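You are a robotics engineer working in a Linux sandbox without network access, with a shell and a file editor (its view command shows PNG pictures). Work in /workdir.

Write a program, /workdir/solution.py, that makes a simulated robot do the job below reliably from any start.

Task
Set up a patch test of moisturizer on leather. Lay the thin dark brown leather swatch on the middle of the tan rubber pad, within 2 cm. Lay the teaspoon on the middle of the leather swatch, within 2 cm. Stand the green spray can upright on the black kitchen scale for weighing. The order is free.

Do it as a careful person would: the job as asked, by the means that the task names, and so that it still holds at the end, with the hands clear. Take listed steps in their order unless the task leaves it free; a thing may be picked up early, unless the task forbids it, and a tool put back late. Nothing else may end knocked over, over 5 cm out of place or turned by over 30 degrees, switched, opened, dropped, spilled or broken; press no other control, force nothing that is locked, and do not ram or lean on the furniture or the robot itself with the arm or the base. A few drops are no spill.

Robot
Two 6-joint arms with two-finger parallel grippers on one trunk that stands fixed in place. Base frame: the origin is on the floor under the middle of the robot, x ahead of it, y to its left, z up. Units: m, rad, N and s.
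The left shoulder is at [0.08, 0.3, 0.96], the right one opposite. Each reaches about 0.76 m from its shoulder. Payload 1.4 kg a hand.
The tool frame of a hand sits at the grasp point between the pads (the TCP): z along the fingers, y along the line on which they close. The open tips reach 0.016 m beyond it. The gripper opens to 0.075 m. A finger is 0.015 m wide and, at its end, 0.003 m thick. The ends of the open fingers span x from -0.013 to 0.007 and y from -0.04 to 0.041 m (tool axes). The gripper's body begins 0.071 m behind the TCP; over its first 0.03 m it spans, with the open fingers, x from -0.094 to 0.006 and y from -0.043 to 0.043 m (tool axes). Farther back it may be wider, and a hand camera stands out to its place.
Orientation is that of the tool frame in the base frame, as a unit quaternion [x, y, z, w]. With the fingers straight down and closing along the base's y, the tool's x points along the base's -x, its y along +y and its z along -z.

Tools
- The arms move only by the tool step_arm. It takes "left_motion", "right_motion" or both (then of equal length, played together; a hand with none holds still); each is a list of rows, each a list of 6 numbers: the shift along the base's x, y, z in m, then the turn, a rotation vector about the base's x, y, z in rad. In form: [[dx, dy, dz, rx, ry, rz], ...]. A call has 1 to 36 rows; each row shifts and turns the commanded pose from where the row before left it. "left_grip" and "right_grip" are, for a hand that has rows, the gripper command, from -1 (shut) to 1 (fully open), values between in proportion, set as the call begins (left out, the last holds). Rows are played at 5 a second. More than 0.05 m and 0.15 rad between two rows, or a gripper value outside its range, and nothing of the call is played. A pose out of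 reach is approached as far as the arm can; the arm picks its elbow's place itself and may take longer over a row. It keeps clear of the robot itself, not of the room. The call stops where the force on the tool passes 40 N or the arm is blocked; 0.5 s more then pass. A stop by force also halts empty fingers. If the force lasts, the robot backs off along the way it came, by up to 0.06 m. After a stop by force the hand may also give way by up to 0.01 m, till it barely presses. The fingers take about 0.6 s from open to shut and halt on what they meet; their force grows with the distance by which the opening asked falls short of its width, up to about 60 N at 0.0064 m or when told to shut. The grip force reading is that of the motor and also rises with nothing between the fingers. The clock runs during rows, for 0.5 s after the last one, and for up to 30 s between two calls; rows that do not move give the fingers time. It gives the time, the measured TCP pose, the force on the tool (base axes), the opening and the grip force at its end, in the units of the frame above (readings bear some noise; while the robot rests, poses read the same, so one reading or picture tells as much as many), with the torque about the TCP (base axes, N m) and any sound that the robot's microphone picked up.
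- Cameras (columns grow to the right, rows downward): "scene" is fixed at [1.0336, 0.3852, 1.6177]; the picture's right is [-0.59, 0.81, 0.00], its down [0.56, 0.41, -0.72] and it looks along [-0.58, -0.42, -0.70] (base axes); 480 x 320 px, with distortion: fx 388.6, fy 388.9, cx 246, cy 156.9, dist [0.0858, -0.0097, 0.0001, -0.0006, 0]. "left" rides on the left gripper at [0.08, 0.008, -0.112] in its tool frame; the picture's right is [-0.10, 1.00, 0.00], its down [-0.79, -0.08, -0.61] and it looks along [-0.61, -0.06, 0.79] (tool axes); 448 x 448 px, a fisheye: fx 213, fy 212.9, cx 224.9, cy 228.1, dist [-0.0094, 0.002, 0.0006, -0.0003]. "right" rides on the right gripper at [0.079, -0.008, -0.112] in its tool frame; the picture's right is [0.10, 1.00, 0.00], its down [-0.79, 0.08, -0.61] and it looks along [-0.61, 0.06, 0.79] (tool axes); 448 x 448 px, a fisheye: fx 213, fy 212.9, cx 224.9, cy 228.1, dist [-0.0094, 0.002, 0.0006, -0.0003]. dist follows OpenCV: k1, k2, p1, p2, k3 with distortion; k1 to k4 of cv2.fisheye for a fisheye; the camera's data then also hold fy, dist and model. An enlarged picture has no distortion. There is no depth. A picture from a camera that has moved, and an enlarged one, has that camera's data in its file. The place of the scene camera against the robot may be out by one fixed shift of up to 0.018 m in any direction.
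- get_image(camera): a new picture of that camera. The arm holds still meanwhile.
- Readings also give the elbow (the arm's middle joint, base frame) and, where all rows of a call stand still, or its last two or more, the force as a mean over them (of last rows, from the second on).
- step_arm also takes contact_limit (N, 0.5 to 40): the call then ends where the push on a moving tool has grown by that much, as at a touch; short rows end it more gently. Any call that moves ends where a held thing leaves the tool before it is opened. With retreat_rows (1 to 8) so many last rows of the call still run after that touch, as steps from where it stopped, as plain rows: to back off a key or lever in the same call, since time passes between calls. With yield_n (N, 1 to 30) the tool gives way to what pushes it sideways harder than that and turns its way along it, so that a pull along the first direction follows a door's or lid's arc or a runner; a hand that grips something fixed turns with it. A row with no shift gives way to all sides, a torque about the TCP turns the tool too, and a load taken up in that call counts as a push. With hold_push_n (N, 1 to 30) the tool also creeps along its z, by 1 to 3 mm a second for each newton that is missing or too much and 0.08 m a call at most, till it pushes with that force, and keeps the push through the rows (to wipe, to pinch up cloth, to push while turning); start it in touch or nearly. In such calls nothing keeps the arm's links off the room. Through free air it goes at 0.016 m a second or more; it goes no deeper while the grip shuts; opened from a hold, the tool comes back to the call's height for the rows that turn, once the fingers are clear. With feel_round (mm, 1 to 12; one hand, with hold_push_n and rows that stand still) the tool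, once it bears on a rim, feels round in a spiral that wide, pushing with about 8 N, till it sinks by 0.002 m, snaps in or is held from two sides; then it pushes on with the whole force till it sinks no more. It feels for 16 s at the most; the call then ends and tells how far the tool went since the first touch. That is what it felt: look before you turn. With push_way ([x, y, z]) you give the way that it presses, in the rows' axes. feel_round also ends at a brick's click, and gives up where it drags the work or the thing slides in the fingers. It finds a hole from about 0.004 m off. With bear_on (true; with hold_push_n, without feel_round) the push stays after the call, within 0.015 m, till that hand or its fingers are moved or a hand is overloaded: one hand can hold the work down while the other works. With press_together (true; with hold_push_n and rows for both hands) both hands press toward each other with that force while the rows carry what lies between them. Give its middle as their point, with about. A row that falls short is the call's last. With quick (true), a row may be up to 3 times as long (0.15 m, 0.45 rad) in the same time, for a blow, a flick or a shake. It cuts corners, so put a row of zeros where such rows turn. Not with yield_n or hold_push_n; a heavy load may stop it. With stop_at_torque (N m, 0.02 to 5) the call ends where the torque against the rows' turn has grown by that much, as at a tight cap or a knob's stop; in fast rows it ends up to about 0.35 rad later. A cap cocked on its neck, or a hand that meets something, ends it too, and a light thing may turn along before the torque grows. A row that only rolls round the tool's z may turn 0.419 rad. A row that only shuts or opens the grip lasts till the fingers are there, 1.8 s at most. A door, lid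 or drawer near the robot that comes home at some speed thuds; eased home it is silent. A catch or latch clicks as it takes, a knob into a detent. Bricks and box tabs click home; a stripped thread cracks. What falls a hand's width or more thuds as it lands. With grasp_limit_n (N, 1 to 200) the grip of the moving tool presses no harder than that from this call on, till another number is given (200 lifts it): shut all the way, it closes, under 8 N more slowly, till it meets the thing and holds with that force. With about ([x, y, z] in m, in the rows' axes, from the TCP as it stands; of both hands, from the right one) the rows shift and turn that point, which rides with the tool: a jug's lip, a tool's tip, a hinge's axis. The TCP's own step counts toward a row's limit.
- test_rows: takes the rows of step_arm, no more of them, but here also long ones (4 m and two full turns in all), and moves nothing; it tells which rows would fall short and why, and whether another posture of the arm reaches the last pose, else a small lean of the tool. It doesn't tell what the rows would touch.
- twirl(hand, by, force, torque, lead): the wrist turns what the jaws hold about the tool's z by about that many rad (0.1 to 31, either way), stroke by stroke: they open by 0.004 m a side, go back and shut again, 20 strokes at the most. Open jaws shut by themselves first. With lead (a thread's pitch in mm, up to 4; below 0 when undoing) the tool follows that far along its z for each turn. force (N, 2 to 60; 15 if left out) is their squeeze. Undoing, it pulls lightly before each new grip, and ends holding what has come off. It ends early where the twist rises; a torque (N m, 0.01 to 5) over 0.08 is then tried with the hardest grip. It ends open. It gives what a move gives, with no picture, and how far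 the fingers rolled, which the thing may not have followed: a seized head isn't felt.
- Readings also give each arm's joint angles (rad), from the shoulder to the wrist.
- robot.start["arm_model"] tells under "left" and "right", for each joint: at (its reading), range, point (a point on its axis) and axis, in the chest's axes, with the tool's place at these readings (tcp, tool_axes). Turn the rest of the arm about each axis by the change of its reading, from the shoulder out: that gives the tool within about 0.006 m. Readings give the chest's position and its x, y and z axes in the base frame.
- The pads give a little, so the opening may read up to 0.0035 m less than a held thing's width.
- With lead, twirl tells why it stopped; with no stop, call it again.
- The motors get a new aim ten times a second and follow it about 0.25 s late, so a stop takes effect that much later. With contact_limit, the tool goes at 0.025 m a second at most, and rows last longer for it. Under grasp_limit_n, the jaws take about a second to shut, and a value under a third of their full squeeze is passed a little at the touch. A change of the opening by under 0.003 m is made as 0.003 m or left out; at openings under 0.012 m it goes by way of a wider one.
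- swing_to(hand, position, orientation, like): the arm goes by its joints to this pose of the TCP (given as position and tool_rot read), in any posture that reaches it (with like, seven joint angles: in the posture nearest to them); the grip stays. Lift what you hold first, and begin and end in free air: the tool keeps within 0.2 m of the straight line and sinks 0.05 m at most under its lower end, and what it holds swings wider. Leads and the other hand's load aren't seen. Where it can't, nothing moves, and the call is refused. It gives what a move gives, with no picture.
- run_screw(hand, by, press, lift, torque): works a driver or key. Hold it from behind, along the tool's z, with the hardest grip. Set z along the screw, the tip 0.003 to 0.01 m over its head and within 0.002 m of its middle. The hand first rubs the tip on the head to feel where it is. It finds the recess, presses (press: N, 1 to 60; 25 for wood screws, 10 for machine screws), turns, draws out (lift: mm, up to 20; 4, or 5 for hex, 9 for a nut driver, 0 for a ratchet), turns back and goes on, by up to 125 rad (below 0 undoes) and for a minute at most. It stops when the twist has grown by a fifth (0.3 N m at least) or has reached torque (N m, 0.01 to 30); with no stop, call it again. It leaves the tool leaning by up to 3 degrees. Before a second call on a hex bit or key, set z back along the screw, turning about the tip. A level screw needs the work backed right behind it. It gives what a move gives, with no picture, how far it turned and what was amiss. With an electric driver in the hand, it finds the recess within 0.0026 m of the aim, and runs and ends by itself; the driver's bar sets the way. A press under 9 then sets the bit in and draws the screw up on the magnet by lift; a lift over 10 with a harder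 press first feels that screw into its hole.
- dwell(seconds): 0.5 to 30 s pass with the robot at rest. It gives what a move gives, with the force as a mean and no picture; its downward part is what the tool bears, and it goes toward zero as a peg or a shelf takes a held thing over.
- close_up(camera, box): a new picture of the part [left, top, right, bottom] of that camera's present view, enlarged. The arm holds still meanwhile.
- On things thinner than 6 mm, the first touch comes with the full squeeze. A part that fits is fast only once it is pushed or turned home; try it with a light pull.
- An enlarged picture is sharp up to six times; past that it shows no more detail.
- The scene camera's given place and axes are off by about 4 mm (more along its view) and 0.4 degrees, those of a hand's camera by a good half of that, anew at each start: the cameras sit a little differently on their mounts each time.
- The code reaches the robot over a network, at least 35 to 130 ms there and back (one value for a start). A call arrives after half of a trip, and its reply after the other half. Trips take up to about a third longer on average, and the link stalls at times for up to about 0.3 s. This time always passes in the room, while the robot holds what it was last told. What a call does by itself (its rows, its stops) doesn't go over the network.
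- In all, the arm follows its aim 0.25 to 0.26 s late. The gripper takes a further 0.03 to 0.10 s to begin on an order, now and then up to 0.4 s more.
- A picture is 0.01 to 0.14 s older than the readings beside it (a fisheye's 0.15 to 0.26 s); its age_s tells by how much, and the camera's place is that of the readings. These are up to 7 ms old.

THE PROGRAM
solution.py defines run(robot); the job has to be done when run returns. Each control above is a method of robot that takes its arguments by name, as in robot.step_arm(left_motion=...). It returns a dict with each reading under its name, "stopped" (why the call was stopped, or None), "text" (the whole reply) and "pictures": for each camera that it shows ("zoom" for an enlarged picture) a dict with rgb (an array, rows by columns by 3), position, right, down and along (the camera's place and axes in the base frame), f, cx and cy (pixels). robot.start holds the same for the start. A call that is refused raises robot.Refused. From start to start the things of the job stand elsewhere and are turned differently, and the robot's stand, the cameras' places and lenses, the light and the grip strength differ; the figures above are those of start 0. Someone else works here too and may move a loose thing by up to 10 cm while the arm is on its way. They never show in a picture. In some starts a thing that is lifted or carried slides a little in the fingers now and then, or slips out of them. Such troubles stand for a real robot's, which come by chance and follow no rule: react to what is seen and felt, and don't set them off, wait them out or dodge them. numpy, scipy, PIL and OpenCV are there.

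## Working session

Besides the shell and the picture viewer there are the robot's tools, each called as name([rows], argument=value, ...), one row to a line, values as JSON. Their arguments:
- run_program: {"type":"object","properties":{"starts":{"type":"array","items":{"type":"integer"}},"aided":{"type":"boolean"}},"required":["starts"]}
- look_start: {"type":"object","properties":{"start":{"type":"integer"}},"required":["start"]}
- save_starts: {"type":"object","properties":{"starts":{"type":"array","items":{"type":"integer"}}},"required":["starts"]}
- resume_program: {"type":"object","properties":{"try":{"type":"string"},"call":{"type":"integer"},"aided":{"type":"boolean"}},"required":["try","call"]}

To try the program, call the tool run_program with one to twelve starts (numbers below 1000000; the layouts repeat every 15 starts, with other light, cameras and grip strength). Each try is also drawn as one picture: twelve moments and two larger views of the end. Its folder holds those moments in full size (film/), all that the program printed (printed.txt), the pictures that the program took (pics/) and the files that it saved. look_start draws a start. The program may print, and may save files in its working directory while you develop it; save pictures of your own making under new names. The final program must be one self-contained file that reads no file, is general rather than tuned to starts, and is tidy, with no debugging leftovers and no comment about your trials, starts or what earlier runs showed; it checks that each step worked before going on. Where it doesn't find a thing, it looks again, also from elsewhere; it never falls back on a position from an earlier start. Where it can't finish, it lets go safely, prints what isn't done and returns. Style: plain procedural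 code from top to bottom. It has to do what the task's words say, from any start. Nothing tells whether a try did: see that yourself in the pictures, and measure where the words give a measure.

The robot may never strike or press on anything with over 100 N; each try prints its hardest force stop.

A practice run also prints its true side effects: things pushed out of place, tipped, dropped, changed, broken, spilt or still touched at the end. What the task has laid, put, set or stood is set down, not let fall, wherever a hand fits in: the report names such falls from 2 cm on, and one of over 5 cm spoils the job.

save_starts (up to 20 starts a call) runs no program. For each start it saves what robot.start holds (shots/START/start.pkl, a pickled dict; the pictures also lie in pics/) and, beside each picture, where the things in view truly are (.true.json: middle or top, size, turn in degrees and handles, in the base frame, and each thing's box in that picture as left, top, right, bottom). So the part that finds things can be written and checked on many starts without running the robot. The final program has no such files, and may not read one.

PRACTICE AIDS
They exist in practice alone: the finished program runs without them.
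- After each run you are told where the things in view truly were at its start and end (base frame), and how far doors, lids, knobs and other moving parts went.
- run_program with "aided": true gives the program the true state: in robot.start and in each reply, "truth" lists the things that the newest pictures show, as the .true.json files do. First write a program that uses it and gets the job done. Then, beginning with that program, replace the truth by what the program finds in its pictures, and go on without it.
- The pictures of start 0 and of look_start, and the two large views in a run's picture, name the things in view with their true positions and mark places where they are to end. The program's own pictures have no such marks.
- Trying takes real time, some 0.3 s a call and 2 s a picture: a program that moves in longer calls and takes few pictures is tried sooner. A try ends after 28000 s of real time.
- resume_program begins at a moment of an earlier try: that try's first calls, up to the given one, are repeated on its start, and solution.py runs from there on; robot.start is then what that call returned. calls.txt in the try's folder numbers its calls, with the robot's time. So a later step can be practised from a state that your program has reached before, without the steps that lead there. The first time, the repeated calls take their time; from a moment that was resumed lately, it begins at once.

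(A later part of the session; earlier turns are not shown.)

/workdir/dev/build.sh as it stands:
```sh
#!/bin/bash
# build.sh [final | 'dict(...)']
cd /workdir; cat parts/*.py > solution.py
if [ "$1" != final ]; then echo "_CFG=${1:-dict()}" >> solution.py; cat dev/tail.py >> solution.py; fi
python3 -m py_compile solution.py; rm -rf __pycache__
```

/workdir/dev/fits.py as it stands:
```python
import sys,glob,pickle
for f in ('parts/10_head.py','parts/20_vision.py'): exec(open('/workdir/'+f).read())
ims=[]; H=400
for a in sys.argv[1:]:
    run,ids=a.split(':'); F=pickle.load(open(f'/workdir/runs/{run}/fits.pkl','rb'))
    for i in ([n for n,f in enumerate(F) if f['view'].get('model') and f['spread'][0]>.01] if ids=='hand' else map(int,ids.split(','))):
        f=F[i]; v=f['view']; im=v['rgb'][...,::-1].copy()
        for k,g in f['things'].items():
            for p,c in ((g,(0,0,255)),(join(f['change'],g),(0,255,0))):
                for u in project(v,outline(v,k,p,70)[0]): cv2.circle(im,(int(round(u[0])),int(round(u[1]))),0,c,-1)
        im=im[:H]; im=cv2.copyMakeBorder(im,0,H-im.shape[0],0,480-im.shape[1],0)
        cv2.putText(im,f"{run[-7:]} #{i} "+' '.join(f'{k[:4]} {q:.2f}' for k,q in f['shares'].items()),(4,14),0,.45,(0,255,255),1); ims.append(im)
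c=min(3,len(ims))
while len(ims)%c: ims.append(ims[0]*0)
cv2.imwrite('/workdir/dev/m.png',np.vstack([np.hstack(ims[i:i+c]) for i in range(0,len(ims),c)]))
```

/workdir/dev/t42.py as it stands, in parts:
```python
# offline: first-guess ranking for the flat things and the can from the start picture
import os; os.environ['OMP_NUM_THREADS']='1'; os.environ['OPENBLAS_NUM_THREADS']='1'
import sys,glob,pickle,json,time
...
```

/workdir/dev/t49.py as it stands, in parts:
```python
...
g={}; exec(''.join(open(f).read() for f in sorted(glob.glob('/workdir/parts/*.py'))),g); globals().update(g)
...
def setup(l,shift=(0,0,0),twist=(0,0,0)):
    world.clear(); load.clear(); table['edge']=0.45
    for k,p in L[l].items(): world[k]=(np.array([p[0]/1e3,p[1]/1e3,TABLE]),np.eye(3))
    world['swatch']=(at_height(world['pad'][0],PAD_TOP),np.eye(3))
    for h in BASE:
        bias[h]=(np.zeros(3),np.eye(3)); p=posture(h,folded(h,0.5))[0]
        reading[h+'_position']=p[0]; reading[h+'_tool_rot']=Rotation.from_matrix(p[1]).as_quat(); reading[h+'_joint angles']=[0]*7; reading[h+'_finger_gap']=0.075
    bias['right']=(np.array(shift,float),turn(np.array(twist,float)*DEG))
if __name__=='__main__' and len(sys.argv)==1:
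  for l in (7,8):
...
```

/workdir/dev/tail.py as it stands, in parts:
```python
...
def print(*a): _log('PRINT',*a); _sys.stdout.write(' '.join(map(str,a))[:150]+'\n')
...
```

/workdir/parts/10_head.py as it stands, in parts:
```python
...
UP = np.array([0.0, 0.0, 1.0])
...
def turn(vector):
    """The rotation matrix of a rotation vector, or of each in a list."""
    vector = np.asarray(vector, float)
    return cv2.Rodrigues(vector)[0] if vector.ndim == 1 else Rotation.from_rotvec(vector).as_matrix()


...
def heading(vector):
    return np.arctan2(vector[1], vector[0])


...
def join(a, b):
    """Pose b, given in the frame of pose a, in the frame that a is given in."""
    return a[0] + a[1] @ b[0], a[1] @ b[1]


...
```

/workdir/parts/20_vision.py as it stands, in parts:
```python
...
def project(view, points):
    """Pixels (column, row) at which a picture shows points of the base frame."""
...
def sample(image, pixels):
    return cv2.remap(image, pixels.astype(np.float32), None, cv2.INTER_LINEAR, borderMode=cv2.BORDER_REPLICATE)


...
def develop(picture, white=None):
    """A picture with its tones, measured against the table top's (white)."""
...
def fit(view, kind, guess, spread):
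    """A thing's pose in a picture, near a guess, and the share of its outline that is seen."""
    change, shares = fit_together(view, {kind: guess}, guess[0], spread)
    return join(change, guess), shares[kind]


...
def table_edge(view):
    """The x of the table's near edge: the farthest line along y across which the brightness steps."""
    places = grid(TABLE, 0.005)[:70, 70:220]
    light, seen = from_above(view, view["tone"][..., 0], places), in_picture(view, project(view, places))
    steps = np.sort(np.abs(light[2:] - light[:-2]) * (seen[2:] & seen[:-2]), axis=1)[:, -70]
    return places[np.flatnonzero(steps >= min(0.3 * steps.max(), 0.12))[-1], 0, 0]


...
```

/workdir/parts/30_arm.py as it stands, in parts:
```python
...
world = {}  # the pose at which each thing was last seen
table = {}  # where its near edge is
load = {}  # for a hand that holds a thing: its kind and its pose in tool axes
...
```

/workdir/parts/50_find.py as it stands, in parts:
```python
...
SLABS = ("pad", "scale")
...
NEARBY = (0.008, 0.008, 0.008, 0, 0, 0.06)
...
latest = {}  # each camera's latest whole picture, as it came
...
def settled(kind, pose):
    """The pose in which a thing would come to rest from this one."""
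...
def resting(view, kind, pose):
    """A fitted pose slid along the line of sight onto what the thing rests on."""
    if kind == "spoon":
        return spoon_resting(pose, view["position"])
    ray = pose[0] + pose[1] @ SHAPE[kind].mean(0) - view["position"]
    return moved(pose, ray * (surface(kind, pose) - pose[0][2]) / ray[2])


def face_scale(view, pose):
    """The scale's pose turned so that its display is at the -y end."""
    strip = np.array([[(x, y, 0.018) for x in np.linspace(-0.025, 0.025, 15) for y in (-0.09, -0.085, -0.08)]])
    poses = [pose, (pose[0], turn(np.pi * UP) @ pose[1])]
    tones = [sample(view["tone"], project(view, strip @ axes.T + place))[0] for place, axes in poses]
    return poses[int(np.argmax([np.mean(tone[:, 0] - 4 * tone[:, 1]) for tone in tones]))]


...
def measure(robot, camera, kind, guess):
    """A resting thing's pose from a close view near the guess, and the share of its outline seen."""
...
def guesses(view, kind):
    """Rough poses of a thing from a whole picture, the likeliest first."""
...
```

run_program(starts=[800,801,802,803,804,805,806,807,808,809,810,811])

```text
start 800: the program ran to its end; ended at 164 s after 140 calls; force stops 0; side effects: none; picture: runs/052_start800/film.png
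truly, at the start (base frame, m): dry leather swatch middle [0.46, -0.12, 1.01], turned -90.0 degrees; silicone swatch pad middle [0.384, 0.105, 0.92], turned -99.0 degrees; teaspoon middle [0.438, 0.38, 0.921], turned 0.0 degrees; aloe moisturizer spray middle [0.522, -0.343, 1.009], turned -174.0 degrees; kitchen scale pan top [0.646, -0.082, 0.932], turned 0.0 degrees; aloe spray collar middle [0.522, -0.343, 1.111], turned to 0.0 degrees (shut 0.0, open 35.0); aloe spray button middle [0.522, -0.343, 1.126], slid to -0.0 (shut 0.0, open 0.004); envelope middle [0.695, 0.335, 0.914], its own corners [[0.605, 0.43, 0.914], [0.687, 0.204, 0.917], [0.785, 0.24, 0.917], [0.703, 0.466, 0.914]], 100% lying open; cotton bud pot middle [0.46, -0.12, 0.961], turned -90.0 degrees
truly, at the end (base frame, m): dry leather swatch middle [0.385, 0.109, 0.927], turned -94.0 degrees; silicone swatch pad middle [0.384, 0.105, 0.92], turned -99.0 degrees; teaspoon middle [0.386, 0.106, 0.935], turned -29.0 degrees; aloe moisturizer spray middle [0.652, -0.081, 1.027], turned -133.0 degrees; kitchen scale pan top [0.646, -0.082, 0.932], turned 0.0 degrees; cotton bud pot middle [0.46, -0.12, 0.962], turned -90.0 degrees; envelope middle [0.695, 0.335, 0.914], its own corners [[0.605, 0.43, 0.914], [0.687, 0.204, 0.917], [0.785, 0.24, 0.917], [0.703, 0.466, 0.914]], 100% lying open; aloe spray collar middle [0.652, -0.081, 1.129], turned to 0.0 degrees (shut 0.0, open 35.0)
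truly, parts that move: aloe spray collar turns from 0 (shut) to 35 (open) degrees: 0 at the start, 0 to 0 on the way, 0 at the end; aloe spray button slides from 0 (shut) to 4 (open) mm: -0 at the start, -0 to -0 on the way, -0 at the end; kitchen scale tare button slides from 0 (shut) to 2 (open) mm: -0 at the start, -0 to -0 on the way, -0 at the end

start 801: the program ran to its end; ended at 159 s after 121 calls; force stops 0; side effects: none; picture: runs/052_start801/film.png
truly, at the start (base frame, m): dry leather swatch middle [0.46, -0.12, 1.01], turned -90.0 degrees; silicone swatch pad middle [0.438, 0.092, 0.92], turned 22.0 degrees; teaspoon middle [0.449, 0.321, 0.921], turned 0.0 degrees; aloe moisturizer spray middle [0.462, -0.291, 1.009], turned 63.0 degrees; kitchen scale pan top [0.714, -0.082, 0.932], turned 0.0 degrees; aloe spray collar middle [0.462, -0.291, 1.111], turned to 0.0 degrees (shut 0.0, open 35.0); aloe spray button middle [0.462, -0.291, 1.126], slid to -0.0 (shut 0.0, open 0.004); cotton bud pot middle [0.46, -0.12, 0.961], turned -90.0 degrees; envelope middle [0.695, 0.335, 0.914], its own corners [[0.605, 0.43, 0.914], [0.687, 0.204, 0.917], [0.785, 0.24, 0.917], [0.703, 0.466, 0.914]], 100% lying open
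truly, at the end (base frame, m): dry leather swatch middle [0.439, 0.095, 0.927], turned -92.0 degrees; silicone swatch pad middle [0.438, 0.092, 0.92], turned 22.0 degrees; teaspoon middle [0.441, 0.096, 0.935], turned -28.0 degrees; aloe moisturizer spray middle [0.665, -0.102, 1.027], turned 80.0 degrees; kitchen scale pan top [0.714, -0.082, 0.932], turned 0.0 degrees; cotton bud pot middle [0.46, -0.12, 0.962], turned -90.0 degrees; envelope middle [0.695, 0.335, 0.914], its own corners [[0.605, 0.43, 0.914], [0.687, 0.204, 0.917], [0.785, 0.24, 0.917], [0.703, 0.466, 0.914]], 100% lying open; aloe spray collar middle [0.665, -0.102, 1.129], turned to 0.0 degrees (shut 0.0, open 35.0); aloe spray button middle [0.665, -0.102, 1.144], slid to -0.0 (shut 0.0, open 0.004)
truly, parts that move: aloe spray collar turns from 0 (shut) to 35 (open) degrees: 0 at the start, 0 to 0 on the way, 0 at the end; aloe spray button slides from 0 (shut) to 4 (open) mm: -0 at the start, -0 to -0 on the way, -0 at the end; kitchen scale tare button slides from 0 (shut) to 2 (open) mm: -0 at the start, -0 to -0 on the way, -0 at the end
the can has slid down in the fingers

start 802: the program ran to its end; ended at 199 s after 153 calls; force stops 0; side effects: none; picture: runs/052_start802/film.png
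truly, at the start (base frame, m): dry leather swatch middle [0.61, -0.27, 1.01], turned -90.0 degrees; silicone swatch pad middle [0.549, -0.07, 0.92], turned 80.0 degrees; teaspoon middle [0.561, 0.15, 0.921], turned 0.0 degrees; aloe moisturizer spray middle [0.612, -0.43, 1.009], turned 142.0 degrees; kitchen scale pan top [0.83, -0.186, 0.932], turned 0.0 degrees; cotton bud pot middle [0.61, -0.27, 0.961], turned -90.0 degrees; aloe spray collar middle [0.612, -0.43, 1.111], turned to 0.0 degrees (shut 0.0, open 35.0); aloe spray button middle [0.612, -0.43, 1.126], slid to -0.0 (shut 0.0, open 0.004); kitchen scale middle [0.83, -0.204, 0.923], turned 0.0 degrees
truly, at the end (base frame, m): dry leather swatch middle [0.552, -0.067, 0.927], turned -91.0 degrees; silicone swatch pad middle [0.549, -0.07, 0.92], turned 80.0 degrees; teaspoon middle [0.559, -0.065, 0.935], turned 19.0 degrees; aloe moisturizer spray middle [0.796, -0.196, 1.027], turned 156.0 degrees; kitchen scale pan top [0.83, -0.186, 0.932], turned 0.0 degrees; cotton bud pot middle [0.61, -0.27, 0.962], turned -90.0 degrees
truly, parts that move: aloe spray collar turns from 0 (shut) to 35 (open) degrees: 0 at the start, 0 to 0 on the way, 0 at the end; aloe spray button slides from 0 (shut) to 4 (open) mm: -0 at the start, -0 to -0 on the way, -0 at the end; kitchen scale tare button slides from 0 (shut) to 2 (open) mm: -0 at the start, -0 to -0 on the way, -0 at the end
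no way to take the can to the scale
the left hand does not see the spoon where it should be

start 803: the program ran to its end; ended at 169 s after 147 calls; force stops 0; side effects: none; picture: runs/052_start803/film.png
truly, at the start (base frame, m): dry leather swatch middle [0.61, -0.17, 1.01], turned -90.0 degrees; silicone swatch pad middle [0.558, 0.035, 0.92], turned 111.0 degrees; teaspoon middle [0.609, 0.298, 0.921], turned 0.0 degrees; aloe moisturizer spray middle [0.57, -0.382, 1.009], turned 98.0 degrees; kitchen scale pan top [0.83, -0.163, 0.932], turned 0.0 degrees; cotton bud pot middle [0.61, -0.17, 0.961], turned -90.0 degrees; aloe spray collar middle [0.57, -0.382, 1.111], turned to 0.0 degrees (shut 0.0, open 35.0); aloe spray button middle [0.57, -0.382, 1.126], slid to -0.0 (shut 0.0, open 0.004); envelope middle [0.845, 0.285, 0.914], its own corners [[0.755, 0.38, 0.914], [0.837, 0.154, 0.917], [0.935, 0.19, 0.917], [0.853, 0.416, 0.914]], 100% lying open
truly, at the end (base frame, m): dry leather swatch middle [0.559, 0.034, 0.927], turned -64.0 degrees; silicone swatch pad middle [0.558, 0.035, 0.92], turned 111.0 degrees; teaspoon middle [0.561, 0.034, 0.935], turned -9.0 degrees; aloe moisturizer spray middle [0.802, -0.181, 1.027], turned 130.0 degrees; kitchen scale pan top [0.83, -0.163, 0.932], turned 0.0 degrees; cotton bud pot middle [0.61, -0.17, 0.962], turned -90.0 degrees
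truly, parts that move: aloe spray collar turns from 0 (shut) to 35 (open) degrees: 0 at the start, 0 to 0 on the way, 0 at the end; aloe spray button slides from 0 (shut) to 4 (open) mm: -0 at the start, -0 to -0 on the way, -0 at the end; kitchen scale tare button slides from 0 (shut) to 2 (open) mm: -0 at the start, -0 to -0 on the way, -0 at the end

start 804: the program ran to its end; ended at 177 s after 138 calls; force stops 0; side effects: none; picture: runs/052_start804/film.png
truly, at the start (base frame, m): dry leather swatch middle [0.51, -0.07, 1.01], turned -90.0 degrees; silicone swatch pad middle [0.512, 0.235, 0.92], turned -67.0 degrees; teaspoon middle [0.44, 0.449, 0.921], turned 0.0 degrees; aloe moisturizer spray middle [0.569, -0.302, 1.009], turned -76.0 degrees; kitchen scale pan top [0.73, 0.011, 0.932], turned 0.0 degrees; aloe spray collar middle [0.569, -0.302, 1.111], turned to 0.0 degrees (shut 0.0, open 35.0); aloe spray button middle [0.569, -0.302, 1.126], slid to -0.0 (shut 0.0, open 0.004); cotton bud pot middle [0.51, -0.07, 0.961], turned -90.0 degrees
truly, at the end (base frame, m): dry leather swatch middle [0.515, 0.238, 0.927], turned -70.0 degrees; silicone swatch pad middle [0.512, 0.235, 0.92], turned -67.0 degrees; teaspoon middle [0.516, 0.238, 0.935], turned -8.0 degrees; aloe moisturizer spray middle [0.727, -0.006, 1.027], turned -37.0 degrees; kitchen scale pan top [0.73, 0.011, 0.932], turned 0.0 degrees; cotton bud pot middle [0.51, -0.07, 0.962], turned -90.0 degrees
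truly, parts that move: aloe spray collar turns from 0 (shut) to 35 (open) degrees: 0 at the start, 0 to 0 on the way, 0 at the end; aloe spray button slides from 0 (shut) to 4 (open) mm: -0 at the start, -0 to -0 on the way, -0 at the end; kitchen scale tare button slides from 0 (shut) to 2 (open) mm: -0 at the start, -0 to -0 on the way, -0 at the end

start 805: the program ran to its end; ended at 184 s after 159 calls; force stops 0; side effects: none; picture: runs/052_start805/film.png
truly, at the start (base frame, m): dry leather swatch middle [0.61, -0.07, 1.01], turned -90.0 degrees; silicone swatch pad middle [0.528, 0.122, 0.92], turned 93.0 degrees; teaspoon middle [0.522, 0.234, 0.921], turned 0.0 degrees; aloe moisturizer spray middle [0.688, -0.257, 1.009], turned 15.0 degrees; kitchen scale pan top [0.764, -0.032, 0.932], turned 0.0 degrees; cotton bud pot middle [0.61, -0.07, 0.961], turned -90.0 degrees; aloe spray collar middle [0.688, -0.257, 1.111], turned to 0.0 degrees (shut 0.0, open 35.0); aloe spray button middle [0.688, -0.257, 1.126], slid to -0.0 (shut 0.0, open 0.004); kitchen scale middle [0.764, -0.05, 0.923], turned 0.0 degrees
truly, at the end (base frame, m): dry leather swatch middle [0.531, 0.131, 0.927], turned -89.0 degrees; silicone swatch pad middle [0.528, 0.122, 0.92], turned 93.0 degrees; teaspoon middle [0.533, 0.129, 0.935], turned -10.0 degrees; aloe moisturizer spray middle [0.75, -0.046, 1.027], turned 54.0 degrees; kitchen scale pan top [0.764, -0.032, 0.932], turned 0.0 degrees; cotton bud pot middle [0.61, -0.07, 0.962], turned -90.0 degrees
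truly, parts that move: aloe spray collar turns from 0 (shut) to 35 (open) degrees: 0 at the start, 0 to 0 on the way, 0 at the end; aloe spray button slides from 0 (shut) to 4 (open) mm: -0 at the start, -0 to -0 on the way, -0 at the end; kitchen scale tare button slides from 0 (shut) to 2 (open) mm: -0 at the start, -0 to -0 on the way, -0 at the end

start 806: the program ran to its end; ended at 247 s after 203 calls; force stops 0; side effects: none; picture: runs/052_start806/film.png
truly, at the start (base frame, m): dry leather swatch middle [0.61, -0.17, 1.01], turned -90.0 degrees; silicone swatch pad middle [0.552, 0.13, 0.92], turned 92.0 degrees; teaspoon middle [0.526, 0.309, 0.921], turned 0.0 degrees; aloe moisturizer spray middle [0.559, -0.279, 1.009], turned 1.0 degrees; kitchen scale pan top [0.796, -0.132, 0.932], turned 0.0 degrees; cotton bud pot middle [0.61, -0.17, 0.961], turned -90.0 degrees; aloe spray collar middle [0.559, -0.279, 1.111], turned to 0.0 degrees (shut 0.0, open 35.0); aloe spray button middle [0.559, -0.279, 1.126], slid to -0.0 (shut 0.0, open 0.004); envelope middle [0.845, 0.285, 0.914], its own corners [[0.755, 0.38, 0.914], [0.837, 0.154, 0.917], [0.935, 0.19, 0.917], [0.853, 0.416, 0.914]], 100% lying open
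truly, at the end (base frame, m): dry leather swatch middle [0.554, 0.135, 0.927], turned -80.0 degrees; silicone swatch pad middle [0.552, 0.13, 0.92], turned 92.0 degrees; teaspoon middle [0.554, 0.135, 0.935], turned 7.0 degrees; aloe moisturizer spray middle [0.776, -0.148, 1.027], turned 35.0 degrees; kitchen scale pan top [0.796, -0.132, 0.932], turned 0.0 degrees; cotton bud pot middle [0.61, -0.17, 0.962], turned -90.0 degrees
truly, parts that move: aloe spray collar turns from 0 (shut) to 35 (open) degrees: 0 at the start, 0 to 0 on the way, 0 at the end; aloe spray button slides from 0 (shut) to 4 (open) mm: -0 at the start, -0 to -0 on the way, -0 at the end; kitchen scale tare button slides from 0 (shut) to 2 (open) mm: -0 at the start, -0 to -0 on the way, -0 at the end
the can has slid down in the fingers
the spoon has slipped out of the left hand

start 807: the program ran to its end; ended at 162 s after 123 calls; force stops 0; side effects: none; picture: runs/052_start807/film.png
truly, at the start (base frame, m): dry leather swatch middle [0.61, -0.07, 1.01], turned -90.0 degrees; silicone swatch pad middle [0.54, 0.207, 0.92], turned 152.0 degrees; teaspoon middle [0.588, 0.42, 0.921], turned 0.0 degrees; aloe moisturizer spray middle [0.646, -0.329, 1.009], turned 152.0 degrees; kitchen scale pan top [0.761, -0.032, 0.932], turned 0.0 degrees; cotton bud pot middle [0.61, -0.07, 0.961], turned -90.0 degrees; aloe spray collar middle [0.646, -0.329, 1.111], turned to 0.0 degrees (shut 0.0, open 35.0); aloe spray button middle [0.646, -0.329, 1.126], slid to -0.0 (shut 0.0, open 0.004); kitchen scale middle [0.761, -0.05, 0.923], turned 0.0 degrees
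truly, at the end (base frame, m): dry leather swatch middle [0.54, 0.2, 0.927], turned -49.0 degrees; silicone swatch pad middle [0.54, 0.207, 0.92], turned 152.0 degrees; teaspoon middle [0.539, 0.201, 0.935], turned 9.0 degrees; aloe moisturizer spray middle [0.753, -0.051, 1.027], turned -163.0 degrees; kitchen scale pan top [0.761, -0.032, 0.932], turned 0.0 degrees; cotton bud pot middle [0.61, -0.07, 0.962], turned -90.0 degrees
truly, parts that move: aloe spray collar turns from 0 (shut) to 35 (open) degrees: 0 at the start, 0 to 0 on the way, 0 at the end; aloe spray button slides from 0 (shut) to 4 (open) mm: -0 at the start, -0 to -0 on the way, -0 at the end; kitchen scale tare button slides from 0 (shut) to 2 (open) mm: -0 at the start, -0 to -0 on the way, -0 at the end

start 808: the program ran to its end; ended at 256 s after 189 calls; force stops 0; side effects: none; picture: runs/052_start808/film.png
truly, at the start (base frame, m): dry leather swatch middle [0.46, -0.07, 1.01], turned -90.0 degrees; silicone swatch pad middle [0.455, 0.137, 0.92], turned 102.0 degrees; teaspoon middle [0.459, 0.371, 0.921], turned 0.0 degrees; aloe moisturizer spray middle [0.41, -0.192, 1.009], turned -149.0 degrees; kitchen scale pan top [0.68, -0.065, 0.932], turned 0.0 degrees; aloe spray collar middle [0.41, -0.192, 1.111], turned to 0.0 degrees (shut 0.0, open 35.0); aloe spray button middle [0.41, -0.192, 1.126], slid to -0.0 (shut 0.0, open 0.004); cotton bud pot middle [0.46, -0.07, 0.961], turned -90.0 degrees; envelope middle [0.695, 0.385, 0.914], its own corners [[0.605, 0.48, 0.914], [0.687, 0.254, 0.917], [0.785, 0.29, 0.917], [0.703, 0.516, 0.914]], 100% lying open
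truly, at the end (base frame, m): dry leather swatch middle [0.457, 0.14, 0.927], turned -71.0 degrees; silicone swatch pad middle [0.455, 0.137, 0.92], turned 101.0 degrees; teaspoon middle [0.459, 0.139, 0.935], turned -9.0 degrees; aloe moisturizer spray middle [0.683, -0.07, 1.027], turned -129.0 degrees; kitchen scale pan top [0.68, -0.065, 0.932], turned 0.0 degrees; cotton bud pot middle [0.46, -0.07, 0.962], turned -90.0 degrees; envelope middle [0.695, 0.385, 0.914], its own corners [[0.605, 0.48, 0.914], [0.687, 0.254, 0.917], [0.785, 0.29, 0.917], [0.703, 0.516, 0.914]], 100% lying open
truly, parts that move: aloe spray collar turns from 0 (shut) to 35 (open) degrees: 0 at the start, 0 to 0 on the way, 0 at the end; aloe spray button slides from 0 (shut) to 4 (open) mm: -0 at the start, -0 to -0 on the way, -0 at the end; kitchen scale tare button slides from 0 (shut) to 2 (open) mm: -0 at the start, -0 to -0 on the way, -0 at the end
the can has slid down in the fingers
the can has slid down in the fingers

start 809: the program ran to its end; ended at 175 s after 132 calls; force stops 0; side effects: none; picture: runs/052_start809/film.png
truly, at the start (base frame, m): dry leather swatch middle [0.46, -0.22, 1.01], turned -90.0 degrees; silicone swatch pad middle [0.466, -0.006, 0.92], turned 126.0 degrees; teaspoon middle [0.483, 0.19, 0.921], turned 0.0 degrees; aloe moisturizer spray middle [0.444, -0.46, 1.009], turned 70.0 degrees; kitchen scale pan top [0.68, -0.231, 0.932], turned 0.0 degrees; aloe spray collar middle [0.444, -0.46, 1.111], turned to 0.0 degrees (shut 0.0, open 35.0); aloe spray button middle [0.444, -0.46, 1.126], slid to -0.0 (shut 0.0, open 0.004); cotton bud pot middle [0.46, -0.22, 0.961], turned -90.0 degrees; envelope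 middle [0.695, 0.235, 0.914], its own corners [[0.605, 0.33, 0.914], [0.687, 0.104, 0.917], [0.785, 0.14, 0.917], [0.703, 0.366, 0.914]], 100% lying open
truly, at the end (base frame, m): dry leather swatch middle [0.466, -0.011, 0.927], turned -69.0 degrees; silicone swatch pad middle [0.466, -0.006, 0.92], turned 126.0 degrees; teaspoon middle [0.467, -0.013, 0.935], turned -7.0 degrees; aloe moisturizer spray middle [0.677, -0.235, 1.027], turned 104.0 degrees; kitchen scale pan top [0.68, -0.231, 0.932], turned 0.0 degrees; cotton bud pot middle [0.46, -0.22, 0.962], turned -90.0 degrees; aloe spray collar middle [0.677, -0.235, 1.129], turned to 0.0 degrees (shut 0.0, open 35.0); aloe spray button middle [0.677, -0.235, 1.144], slid to -0.0 (shut 0.0, open 0.004); kitchen scale middle [0.68, -0.249, 0.923], turned 0.0 degrees; envelope middle [0.695, 0.235, 0.914], its own corners [[0.605, 0.33, 0.914], [0.687, 0.104, 0.917], [0.785, 0.14, 0.917], [0.703, 0.366, 0.914]], 100% lying open
truly, parts that move: aloe spray collar turns from 0 (shut) to 35 (open) degrees: 0 at the start, 0 to 0 on the way, 0 at the end; aloe spray button slides from 0 (shut) to 4 (open) mm: -0 at the start, -0 to -0 on the way, -0 at the end; kitchen scale tare button slides from 0 (shut) to 2 (open) mm: -0 at the start, -0 to -0 on the way, -0 at the end
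the left hand does not see the spoon where it should be

start 810: the program ran to its end; ended at 179 s after 140 calls; force stops 0; side effects: none; picture: runs/052_start810/film.png
truly, at the start (base frame, m): dry leather swatch middle [0.61, -0.07, 1.01], turned -90.0 degrees; silicone swatch pad middle [0.522, 0.104, 0.92], turned 172.0 degrees; teaspoon middle [0.616, 0.264, 0.921], turned 0.0 degrees; aloe moisturizer spray middle [0.666, -0.235, 1.009], turned 87.0 degrees; kitchen scale pan top [0.744, -0.032, 0.932], turned 0.0 degrees; cotton bud pot middle [0.61, -0.07, 0.961], turned -90.0 degrees; aloe spray collar middle [0.666, -0.235, 1.111], turned to 0.0 degrees (shut 0.0, open 35.0); aloe spray button middle [0.666, -0.235, 1.126], slid to -0.0 (shut 0.0, open 0.004); kitchen scale middle [0.744, -0.05, 0.923], turned 0.0 degrees; kitchen scale tare button middle [0.799, -0.136, 0.933], slid to -0.0 (shut 0.0, open 0.002)
truly, at the end (base frame, m): dry leather swatch middle [0.524, 0.109, 0.927], turned -79.0 degrees; silicone swatch pad middle [0.522, 0.104, 0.92], turned 172.0 degrees; teaspoon middle [0.533, 0.106, 0.935], turned -19.0 degrees; aloe moisturizer spray middle [0.735, -0.051, 1.027], turned 132.0 degrees; kitchen scale pan top [0.744, -0.032, 0.932], turned 0.0 degrees; cotton bud pot middle [0.61, -0.07, 0.962], turned -90.0 degrees
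truly, parts that move: aloe spray collar turns from 0 (shut) to 35 (open) degrees: 0 at the start, 0 to 0 on the way, 0 at the end; aloe spray button slides from 0 (shut) to 4 (open) mm: -0 at the start, -0 to -0 on the way, -0 at the end; kitchen scale tare button slides from 0 (shut) to 2 (open) mm: -0 at the start, -0 to -0 on the way, -0 at the end

start 811: the program ran to its end; ended at 218 s after 174 calls; force stops 0; side effects: none; picture: runs/052_start811/film.png
truly, at the start (base frame, m): dry leather swatch middle [0.61, -0.17, 1.01], turned -90.0 degrees; silicone swatch pad middle [0.549, 0.004, 0.92], turned -38.0 degrees; teaspoon middle [0.533, 0.32, 0.921], turned 0.0 degrees; aloe moisturizer spray middle [0.683, -0.366, 1.009], turned 10.0 degrees; kitchen scale pan top [0.782, -0.132, 0.932], turned 0.0 degrees; cotton bud pot middle [0.61, -0.17, 0.961], turned -90.0 degrees; aloe spray collar middle [0.683, -0.366, 1.111], turned to 0.0 degrees (shut 0.0, open 35.0); aloe spray button middle [0.683, -0.366, 1.126], slid to -0.0 (shut 0.0, open 0.004); kitchen scale middle [0.782, -0.15, 0.923], turned 0.0 degrees; kitchen scale tare button middle [0.837, -0.236, 0.933], slid to -0.0 (shut 0.0, open 0.002); envelope middle [0.845, 0.285, 0.914], its own corners [[0.755, 0.38, 0.914], [0.837, 0.154, 0.917], [0.935, 0.19, 0.917], [0.853, 0.416, 0.914]], 100% lying open
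truly, at the end (base frame, m): dry leather swatch middle [0.55, 0.002, 0.927], turned -62.0 degrees; silicone swatch pad middle [0.549, 0.004, 0.92], turned -38.0 degrees; teaspoon middle [0.55, 0.001, 0.935], turned -10.0 degrees; aloe moisturizer spray middle [0.766, -0.149, 1.027], turned 57.0 degrees; kitchen scale pan top [0.782, -0.132, 0.932], turned 0.0 degrees; cotton bud pot middle [0.61, -0.17, 0.962], turned -90.0 degrees
truly, parts that move: aloe spray collar turns from 0 (shut) to 35 (open) degrees: 0 at the start, 0 to 0 on the way, 0 at the end; aloe spray button slides from 0 (shut) to 4 (open) mm: -0 at the start, -0 to -0 on the way, -0 at the end; kitchen scale tare button slides from 0 (shut) to 2 (open) mm: -0 at the start, -0 to -0 on the way, -0 at the end
the can has slid down in the fingers
```

View /workdir/runs/052_start802/film.png

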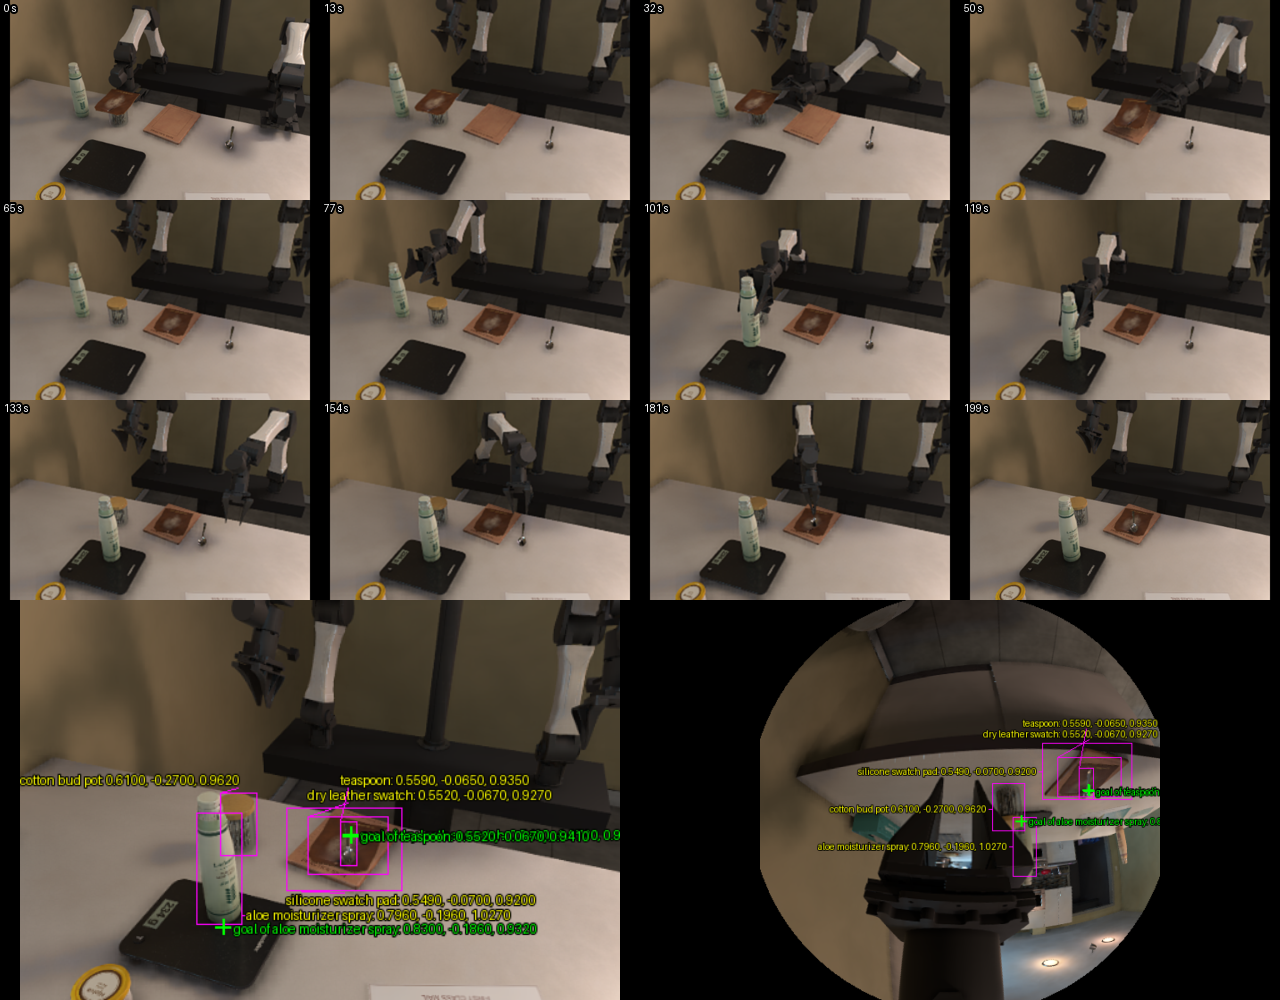

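```bash
cd /workdir && ls runs/052_start802/pics | grep png | tr '\n' ' '; echo; cut -c1-110 runs/052_start802/calls.txt | sed -n 36,70p
```

```text
000_left.png 000_right.png 000_scene.png 006_scene.png 007_zoom.png 008_zoom.png 009_zoom.png 011_zoom.png 012_zoom.png 016_zoom.png 017_left.png 020_zoom.png 024_zoom.png 033_zoom.png 034_left.png 035_zoom.png 038_zoom.png 039_zoom.png 041_zoom.png 042_scene.png 043_zoom.png 044_zoom.png 045_zoom.png 046_zoom.png 047_zoom.png 054_scene.png 055_zoom.png 056_zoom.png 057_zoom.png 058_zoom.png 059_zoom.png 060_scene.png 061_zoom.png 062_zoom.png 063_zoom.png 064_zoom.png 065_zoom.png 066_zoom.png 069_right.png 072_right.png 076_right.png 084_zoom.png 085_right.png 086_zoom.png 106_zoom.png 111_scene.png 112_zoom.png 113_zoom.png 114_zoom.png 115_zoom.png 116_zoom.png 120_left.png 125_scene.png 126_zoom.png 127_zoom.png 128_zoom.png 129_zoom.png 130_zoom.png 131_zoom.png 132_zoom.png 136_right.png 138_right.png 146_right.png 149_right.png 153_right.png 154_right.png 173_scene.png 174_zoom.png 175_zoom.png 176_zoom.png 177_zoom.png 178_zoom.png 
36 53.5 s close_up
37 54.0 s close_up
38 54.3 s close_up
39 54.6 s close_up
40 57.8 s step_arm
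41 60.0 s step_arm
42 61.8 s step_arm
43 65.5 s step_arm
44 65.6 s get_image
45 65.8 s close_up
46 66.2 s close_up
47 66.6 s close_up
48 67.0 s close_up
49 67.3 s close_up
50 68.9 s get_image
51 69.1 s close_up
52 69.5 s close_up
53 70.6 s close_up
54 71.0 s close_up
55 71.6 s close_up
56 71.9 s close_up
57 76.7 s step_arm
58 76.9 s get_image
59 78.6 s step_arm
60 79.7 s step_arm
61 79.8 s get_image
62 81.3 s step_arm
63 83.2 s step_arm
64 83.3 s get_image
65 85.1 s step_arm
66 87.4 s step_arm
67 88.8 s step_arm
68 90.3 s step_arm
69 100.7 s step_arm
70 100.8 s close_up
```

```bash
cd /workdir && dev/build.sh "dict(stop=('spoon',))" && python3 - <<'E'
from PIL import Image
ims=[Image.open(f'runs/052_start802/pics/{n}_zoom.png') for n in ('011','056','058','062','064','065')]
W=Image.new('RGB',(1500,400)); x=0
for i in ims:
    i.thumbnail((300,400)); W.paste(i,(x,0)); x+=i.width+4
W.save('dev/m.png')
E
```

```text
(no output)
```

run_program(starts=[802], aided=true)

```text
start 802: the program ran to its end; ended at 124 s after 85 calls; force stops 0; side effects: none; picture: runs/053_start802/film.png
truly, at the start (base frame, m): dry leather swatch middle [0.61, -0.27, 1.01], turned -90.0 degrees; silicone swatch pad middle [0.549, -0.07, 0.92], turned 80.0 degrees; teaspoon middle [0.561, 0.15, 0.921], turned 0.0 degrees; aloe moisturizer spray middle [0.612, -0.43, 1.009], turned 142.0 degrees; kitchen scale pan top [0.83, -0.186, 0.932], turned 0.0 degrees; cotton bud pot middle [0.61, -0.27, 0.961], turned -90.0 degrees; aloe spray collar middle [0.612, -0.43, 1.111], turned to 0.0 degrees (shut 0.0, open 35.0); aloe spray button middle [0.612, -0.43, 1.126], slid to -0.0 (shut 0.0, open 0.004); kitchen scale middle [0.83, -0.204, 0.923], turned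 0.0 degrees
truly, at the end (base frame, m): dry leather swatch middle [0.551, -0.068, 0.927], turned -92.0 degrees; silicone swatch pad middle [0.549, -0.07, 0.92], turned 80.0 degrees; teaspoon middle [0.561, 0.15, 0.921], turned 0.0 degrees; aloe moisturizer spray middle [0.809, -0.189, 1.027], turned 156.0 degrees; kitchen scale pan top [0.83, -0.186, 0.932], turned 0.0 degrees; cotton bud pot middle [0.61, -0.27, 0.962], turned -90.0 degrees
truly, parts that move: aloe spray collar turns from 0 (shut) to 35 (open) degrees: 0 at the start, 0 to 0 on the way, 0 at the end; aloe spray button slides from 0 (shut) to 4 (open) mm: -0 at the start, -0 to -0 on the way, -0 at the end; kitchen scale tare button slides from 0 (shut) to 2 (open) mm: -0 at the start, -0 to -0 on the way, -0 at the end
```

View /workdir/dev/m.png

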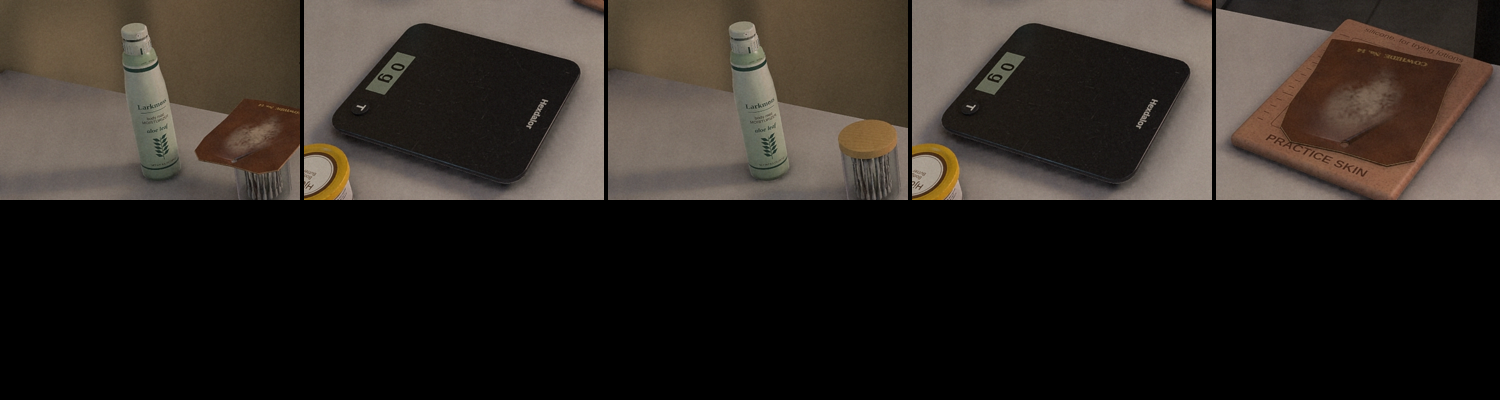

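```bash
cd /workdir && grep "scale" runs/053_start802/log.txt | head -12 | cut -c1-170; cat runs/052_start802/pics/056_zoom.json; echo; cat > dev/t53.py <<'E'
import sys,json; sys.argv.append('x'); sys.path.insert(0,'/workdir/dev')
from t49 import *
from PIL import Image
D='/workdir/runs/052_start802/pics/'
def pic(n):
    d=json.load(open(D+n+'.json')); d={k:np.array(v) if isinstance(v,list) else v for k,v in d.items()}; d['rgb']=np.array(Image.open(D+n+'.png').convert('RGB')); return d
setup(7); world.clear(); v=develop(pic('006_scene')); latest['scene']=v; table['edge']=table_edge(v)
pose=guesses(v,'scale')[0]; print(pose[0])
for n in ('008','044','056','062','063','113'):
    z=develop(pic(n+'_zoom'),v['white']); g['close_view']=lambda *a,**k: z
    print(n,fit(z,'scale',pose,NEARBY)[0][0].round(3),end=' ')
    pose,share=measure(None,'scene','scale',settled('scale',pose)); print(pose[0].round(3),np.degrees(heading(pose[1][:,0])).round(1),round(share,2))
E
python3 dev/t53.py
```

```text
    TRUE scale [0.83, -0.186, 0.932] 0.0 None None
  fit#1 zoom find>measure>fits_both_ways scale=0.72 at [878 -173 921] d=[6 2 7] rot=[0.  0.  0.1]
FOUND scene scale ('[873 -176 914]', 90)
JOB swatch {'pad': '[562 -65 914]', 'scale': '[873 -176 914]', 'swatch': '[627 -263 1009]', 'pot': '[627 -263 914]', 'can': '[631 -422 914]', 'spoon': '[577 153 914]'}
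  fit#9 hand take_swatch>locate_hand pad=0.70 scale=0.72 swatch=0.70 can=0.83 spoon=0.00 at [359 -181 1058] d=[-19 7 3] rot=[ 2.2 -1.  -2.7]
  fit#17 hand lay_swatch>locate_hand pad=0.86 scale=0.61 can=0.37 spoon=0.24 at [385 -21 1037] d=[16 -0 0] rot=[ 0.5  0.7 -1.9]
  fit#25 zoom find>measure>fits_both_ways scale=0.69 at [872 -176 913] d=[-2 1 -1] rot=[0.  0.  0.2]
  fit#26 zoom find>measure>fits_both_ways scale=0.97 at [829 -209 896] d=[-7 -6 -9] rot=[ 0.   0.  -0.2]
FOUND scene scale ('[844 -198 914]', 0)
JOB can {'pad': '[565 -65 914]', 'scale': '[844 -198 914]', 'swatch': '[568 -63 926]', 'pot': '[627 -263 914]', 'can': '[632 -421 914]', 'spoon': '[577 153 914]'}
  fit#32 hand take_can>locate_hand scale=0.43 can=0.85 at [397 -393 998] d=[-27 -8 21] rot=[-2.4  2.9 -2.1]
  fit#34 hand take_can>locate_hand scale=0.30 can=0.92 at [466 -393 954] d=[-1 0 3] rot=[-0.   0.5 -0.3]
{"position": [1.3384, 0.175, 1.5527], "right": [-0.3381, 0.9411, 0.0], "down": [0.5113, 0.1837, -0.8395], "along": [-0.7901, -0.2839, -0.5433], "f": 1257.4, "cx": 526.3, "cy": -156.0, "age_s": 0.096}
[ 0.87161628 -0.17501598  0.91343601]
008 [ 0.876 -0.174  0.918] [ 0.873 -0.176  0.914] 90.2 0.71
044 [ 0.872 -0.176  0.915] [ 0.872 -0.176  0.914] -89.6 0.04
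056 [ 0.882 -0.171  0.925] [ 0.874 -0.177  0.914] 90.0 0.7
062 [ 0.876 -0.174  0.918] [ 0.873 -0.176  0.914] 90.0 0.69
063 [ 0.875 -0.174  0.917] [ 0.873 -0.176  0.914] 90.3 0.68
113 [ 0.876 -0.173  0.919] [ 0.872 -0.176  0.914] 89.3 0.6
```

```bash
cd /workdir && cat > dev/t54.py <<'E'
# right fit against best quarter-turned misfit for slabs, on logged close-ups
import os; os.environ['OMP_NUM_THREADS']='1'; os.environ['OPENBLAS_NUM_THREADS']='1'
import sys,json,pickle; sys.argv.append('x'); sys.path.insert(0,'/workdir/dev')
from t49 import *
from multiprocessing import Pool
cv2.setNumThreads(1)
def one(f):
    try: F=pickle.load(open(f,'rb'))
    except Exception: return []
    out=[]
    for k in SLABS:
        c=[x for x in F if list(x['things'])==[k] and x['view'].get('model') is None and 'confirm' not in x['who']]
        if not c: continue
        x=max(c[:3],key=lambda x:x['shares'][k]-0.05*c.index(x) if False else x['shares'][k]); v=develop(x['view'],x['view']['white']); p=join(x['change'],x['things'][k])
        p,s=fit(v,k,p,NEARBY)
        w=max(fit(v,k,(p[0]+p[1]@[a*0.025,b*0.025,0],turn(np.pi/2*UP)@p[1]),NEARBY)[1] for a in(1,-1) for b in (1,-1))
        out.append((k,f.split('/')[3],s,w))
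    return out
if __name__=='__main__':
    fs={}
    for f in sorted(glob.glob('/workdir/runs/*/fits.pkl')): fs[f.split('start')[1]]=f
    with Pool() as P: R=sum(P.map(one,list(fs.values())),[])
    for k in SLABS:
        r=[x for x in R if x[0]==k]; a=np.array([x[2:] for x in r]); print(k,len(r),np.percentile(a,[0,5,25,50,75,95,100],axis=0).T.round(2))
        for x in sorted(r,key=lambda x:x[2]-x[3])[:8]: print('  ',x[1],round(x[2],2),round(x[3],2))
E
timeout 560 python3 dev/t54.py; python3 dev/fits.py 053_start802:1,26
```

```text
pad 121 [[0.65 0.74 0.99 1.   1.   1.   1.  ]
 [0.43 0.45 0.47 0.48 0.5  0.54 0.64]]
   029_start313 0.65 0.54
   022_start11 0.7 0.56
   034_start40 0.68 0.53
   034_start529 0.66 0.48
   036_start47 0.69 0.49
   053_start802 0.74 0.51
   023_start85 0.73 0.44
   022_start62 0.78 0.49
scale 121 [[0.51 0.75 0.88 0.93 0.98 1.   1.  ]
 [0.39 0.5  0.53 0.57 0.61 0.75 0.91]]
   029_start335 0.51 0.91
   018_start60 0.57 0.84
   027_start107 0.75 0.76
   051_start525 0.55 0.51
   029_start302 0.78 0.74
   024_start89 0.78 0.7
   051_start716 0.87 0.76
   025_start91 0.88 0.75
```

View /workdir/dev/m.png

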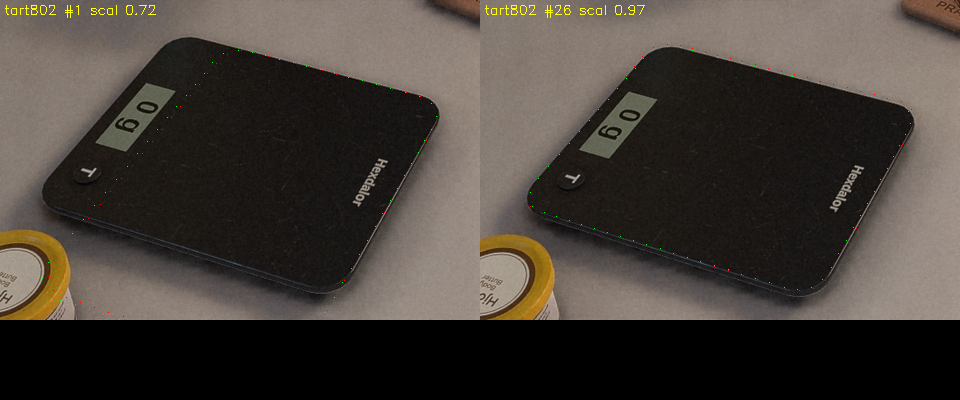

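```bash
cd /workdir && cat > dev/t55.py <<'E'
import os; os.environ['OMP_NUM_THREADS']='1'; os.environ['OPENBLAS_NUM_THREADS']='1'
import sys,json,pickle; sys.argv.append('x'); sys.path.insert(0,'/workdir/dev')
from t49 import *
from multiprocessing import Pool
cv2.setNumThreads(1)
def shine(view,pose):
    pose=face_scale(view,pose)
    strips=np.array([[(x,y+d,0.018) for x in np.linspace(-0.025,0.025,15) for d in (-0.005,0,0.005)] for y in (-0.085,-0.055)])
    t=sample(view['tone'],project(view,strips@pose[1].T+pose[0])).mean(1); d=t[0]-t[1]
    return d[0],d[0]-4*d[1],round(np.degrees(heading(pose[1][:,0])))
def one(f):
    try: F=pickle.load(open(f,'rb'))
    except Exception: return []
    k='scale'; c=[x for x in F if list(x['things'])==[k] and x['view'].get('model') is None and 'confirm' not in x['who']]
    if not c: return []
    x=max(c[:3],key=lambda x:x['shares'][k]); v=develop(x['view'],x['view']['white']); p,s=fit(v,k,join(x['change'],x['things'][k]),NEARBY)
    W=[fit(v,k,(p[0]+p[1]@[a*0.025,b*0.025,0],turn(np.pi/2*UP)@p[1]),NEARBY) for a in(1,-1) for b in (1,-1)]
    return [(f.split('/')[3],s_,*shine(v,resting(v,k,p_))) for p_,s_ in [(p,s)]+W]
if __name__=='__main__':
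    fs={}
    for f in sorted(glob.glob('/workdir/runs/*/fits.pkl')): fs[f.split('start')[1]]=f
    with Pool() as P: R=sum(P.map(one,list(fs.values())),[])
    for name,r in (('right',[x for x in R if abs(x[4])%180<20 or abs(x[4])>160]),('wrong',[x for x in R if 20<=abs(x[4])<=160])):
        a=np.array([x[1:4] for x in r]); print(name,len(r)); print(np.percentile(a,[0,2,5,25,50,75,95,98,100],axis=0).T.round(2))
        for x in sorted(r,key=lambda x:x[3]*(1 if name=='right' else -1))[:8]: print('  ',x[0],np.round(x[1:],2))
E
timeout 560 python3 dev/t55.py
```

```text
right 127
[[ 0.24  0.41  0.56  0.87  0.93  0.98  1.    1.    1.  ]
 [ 0.01  0.2   0.37  0.87  0.93  0.97  1.03  1.06  1.09]
 [-0.05  0.28  0.58  1.25  1.41  1.46  1.52  1.55  1.62]]
   029_start309 [ 0.91  0.01 -0.05  0.  ]
   018_start60 [ 4.8e-01  9.0e-02  1.0e-01 -1.8e+02]
   029_start335 [   0.55    0.23    0.21 -180.  ]
   021_start66 [0.91 0.17 0.35 0.  ]
   021_start72 [0.9  0.38 0.46 0.  ]
   018_start55 [0.89 0.35 0.52 0.  ]
   018_start60 [0.41 0.36 0.57 0.  ]
   022_start79 [0.86 0.29 0.59 0.  ]
wrong 478
[[ 0.29  0.39  0.44  0.5   0.53  0.57  0.67  0.74  0.79]
 [-0.    0.24  0.53  0.93  1.06  1.15  1.28  1.38  1.63]
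 [-0.12  0.05  0.54  0.98  1.11  1.2   1.36  1.5   1.91]]
   024_start86 [  0.53   1.58   1.91 -90.  ]
   015_start7 [  0.59   1.63   1.68 -90.  ]
   021_start69 [  0.51   1.45   1.62 -90.  ]
   027_start106 [  0.46   1.57   1.61 -90.  ]
   037_start205 [  0.57   1.3    1.57 -90.  ]
   037_start205 [  0.63   1.53   1.56 -90.  ]
   020_start9 [  0.56   1.43   1.55 -90.  ]
   041_start603 [ 0.56  1.3   1.52 90.  ]
```

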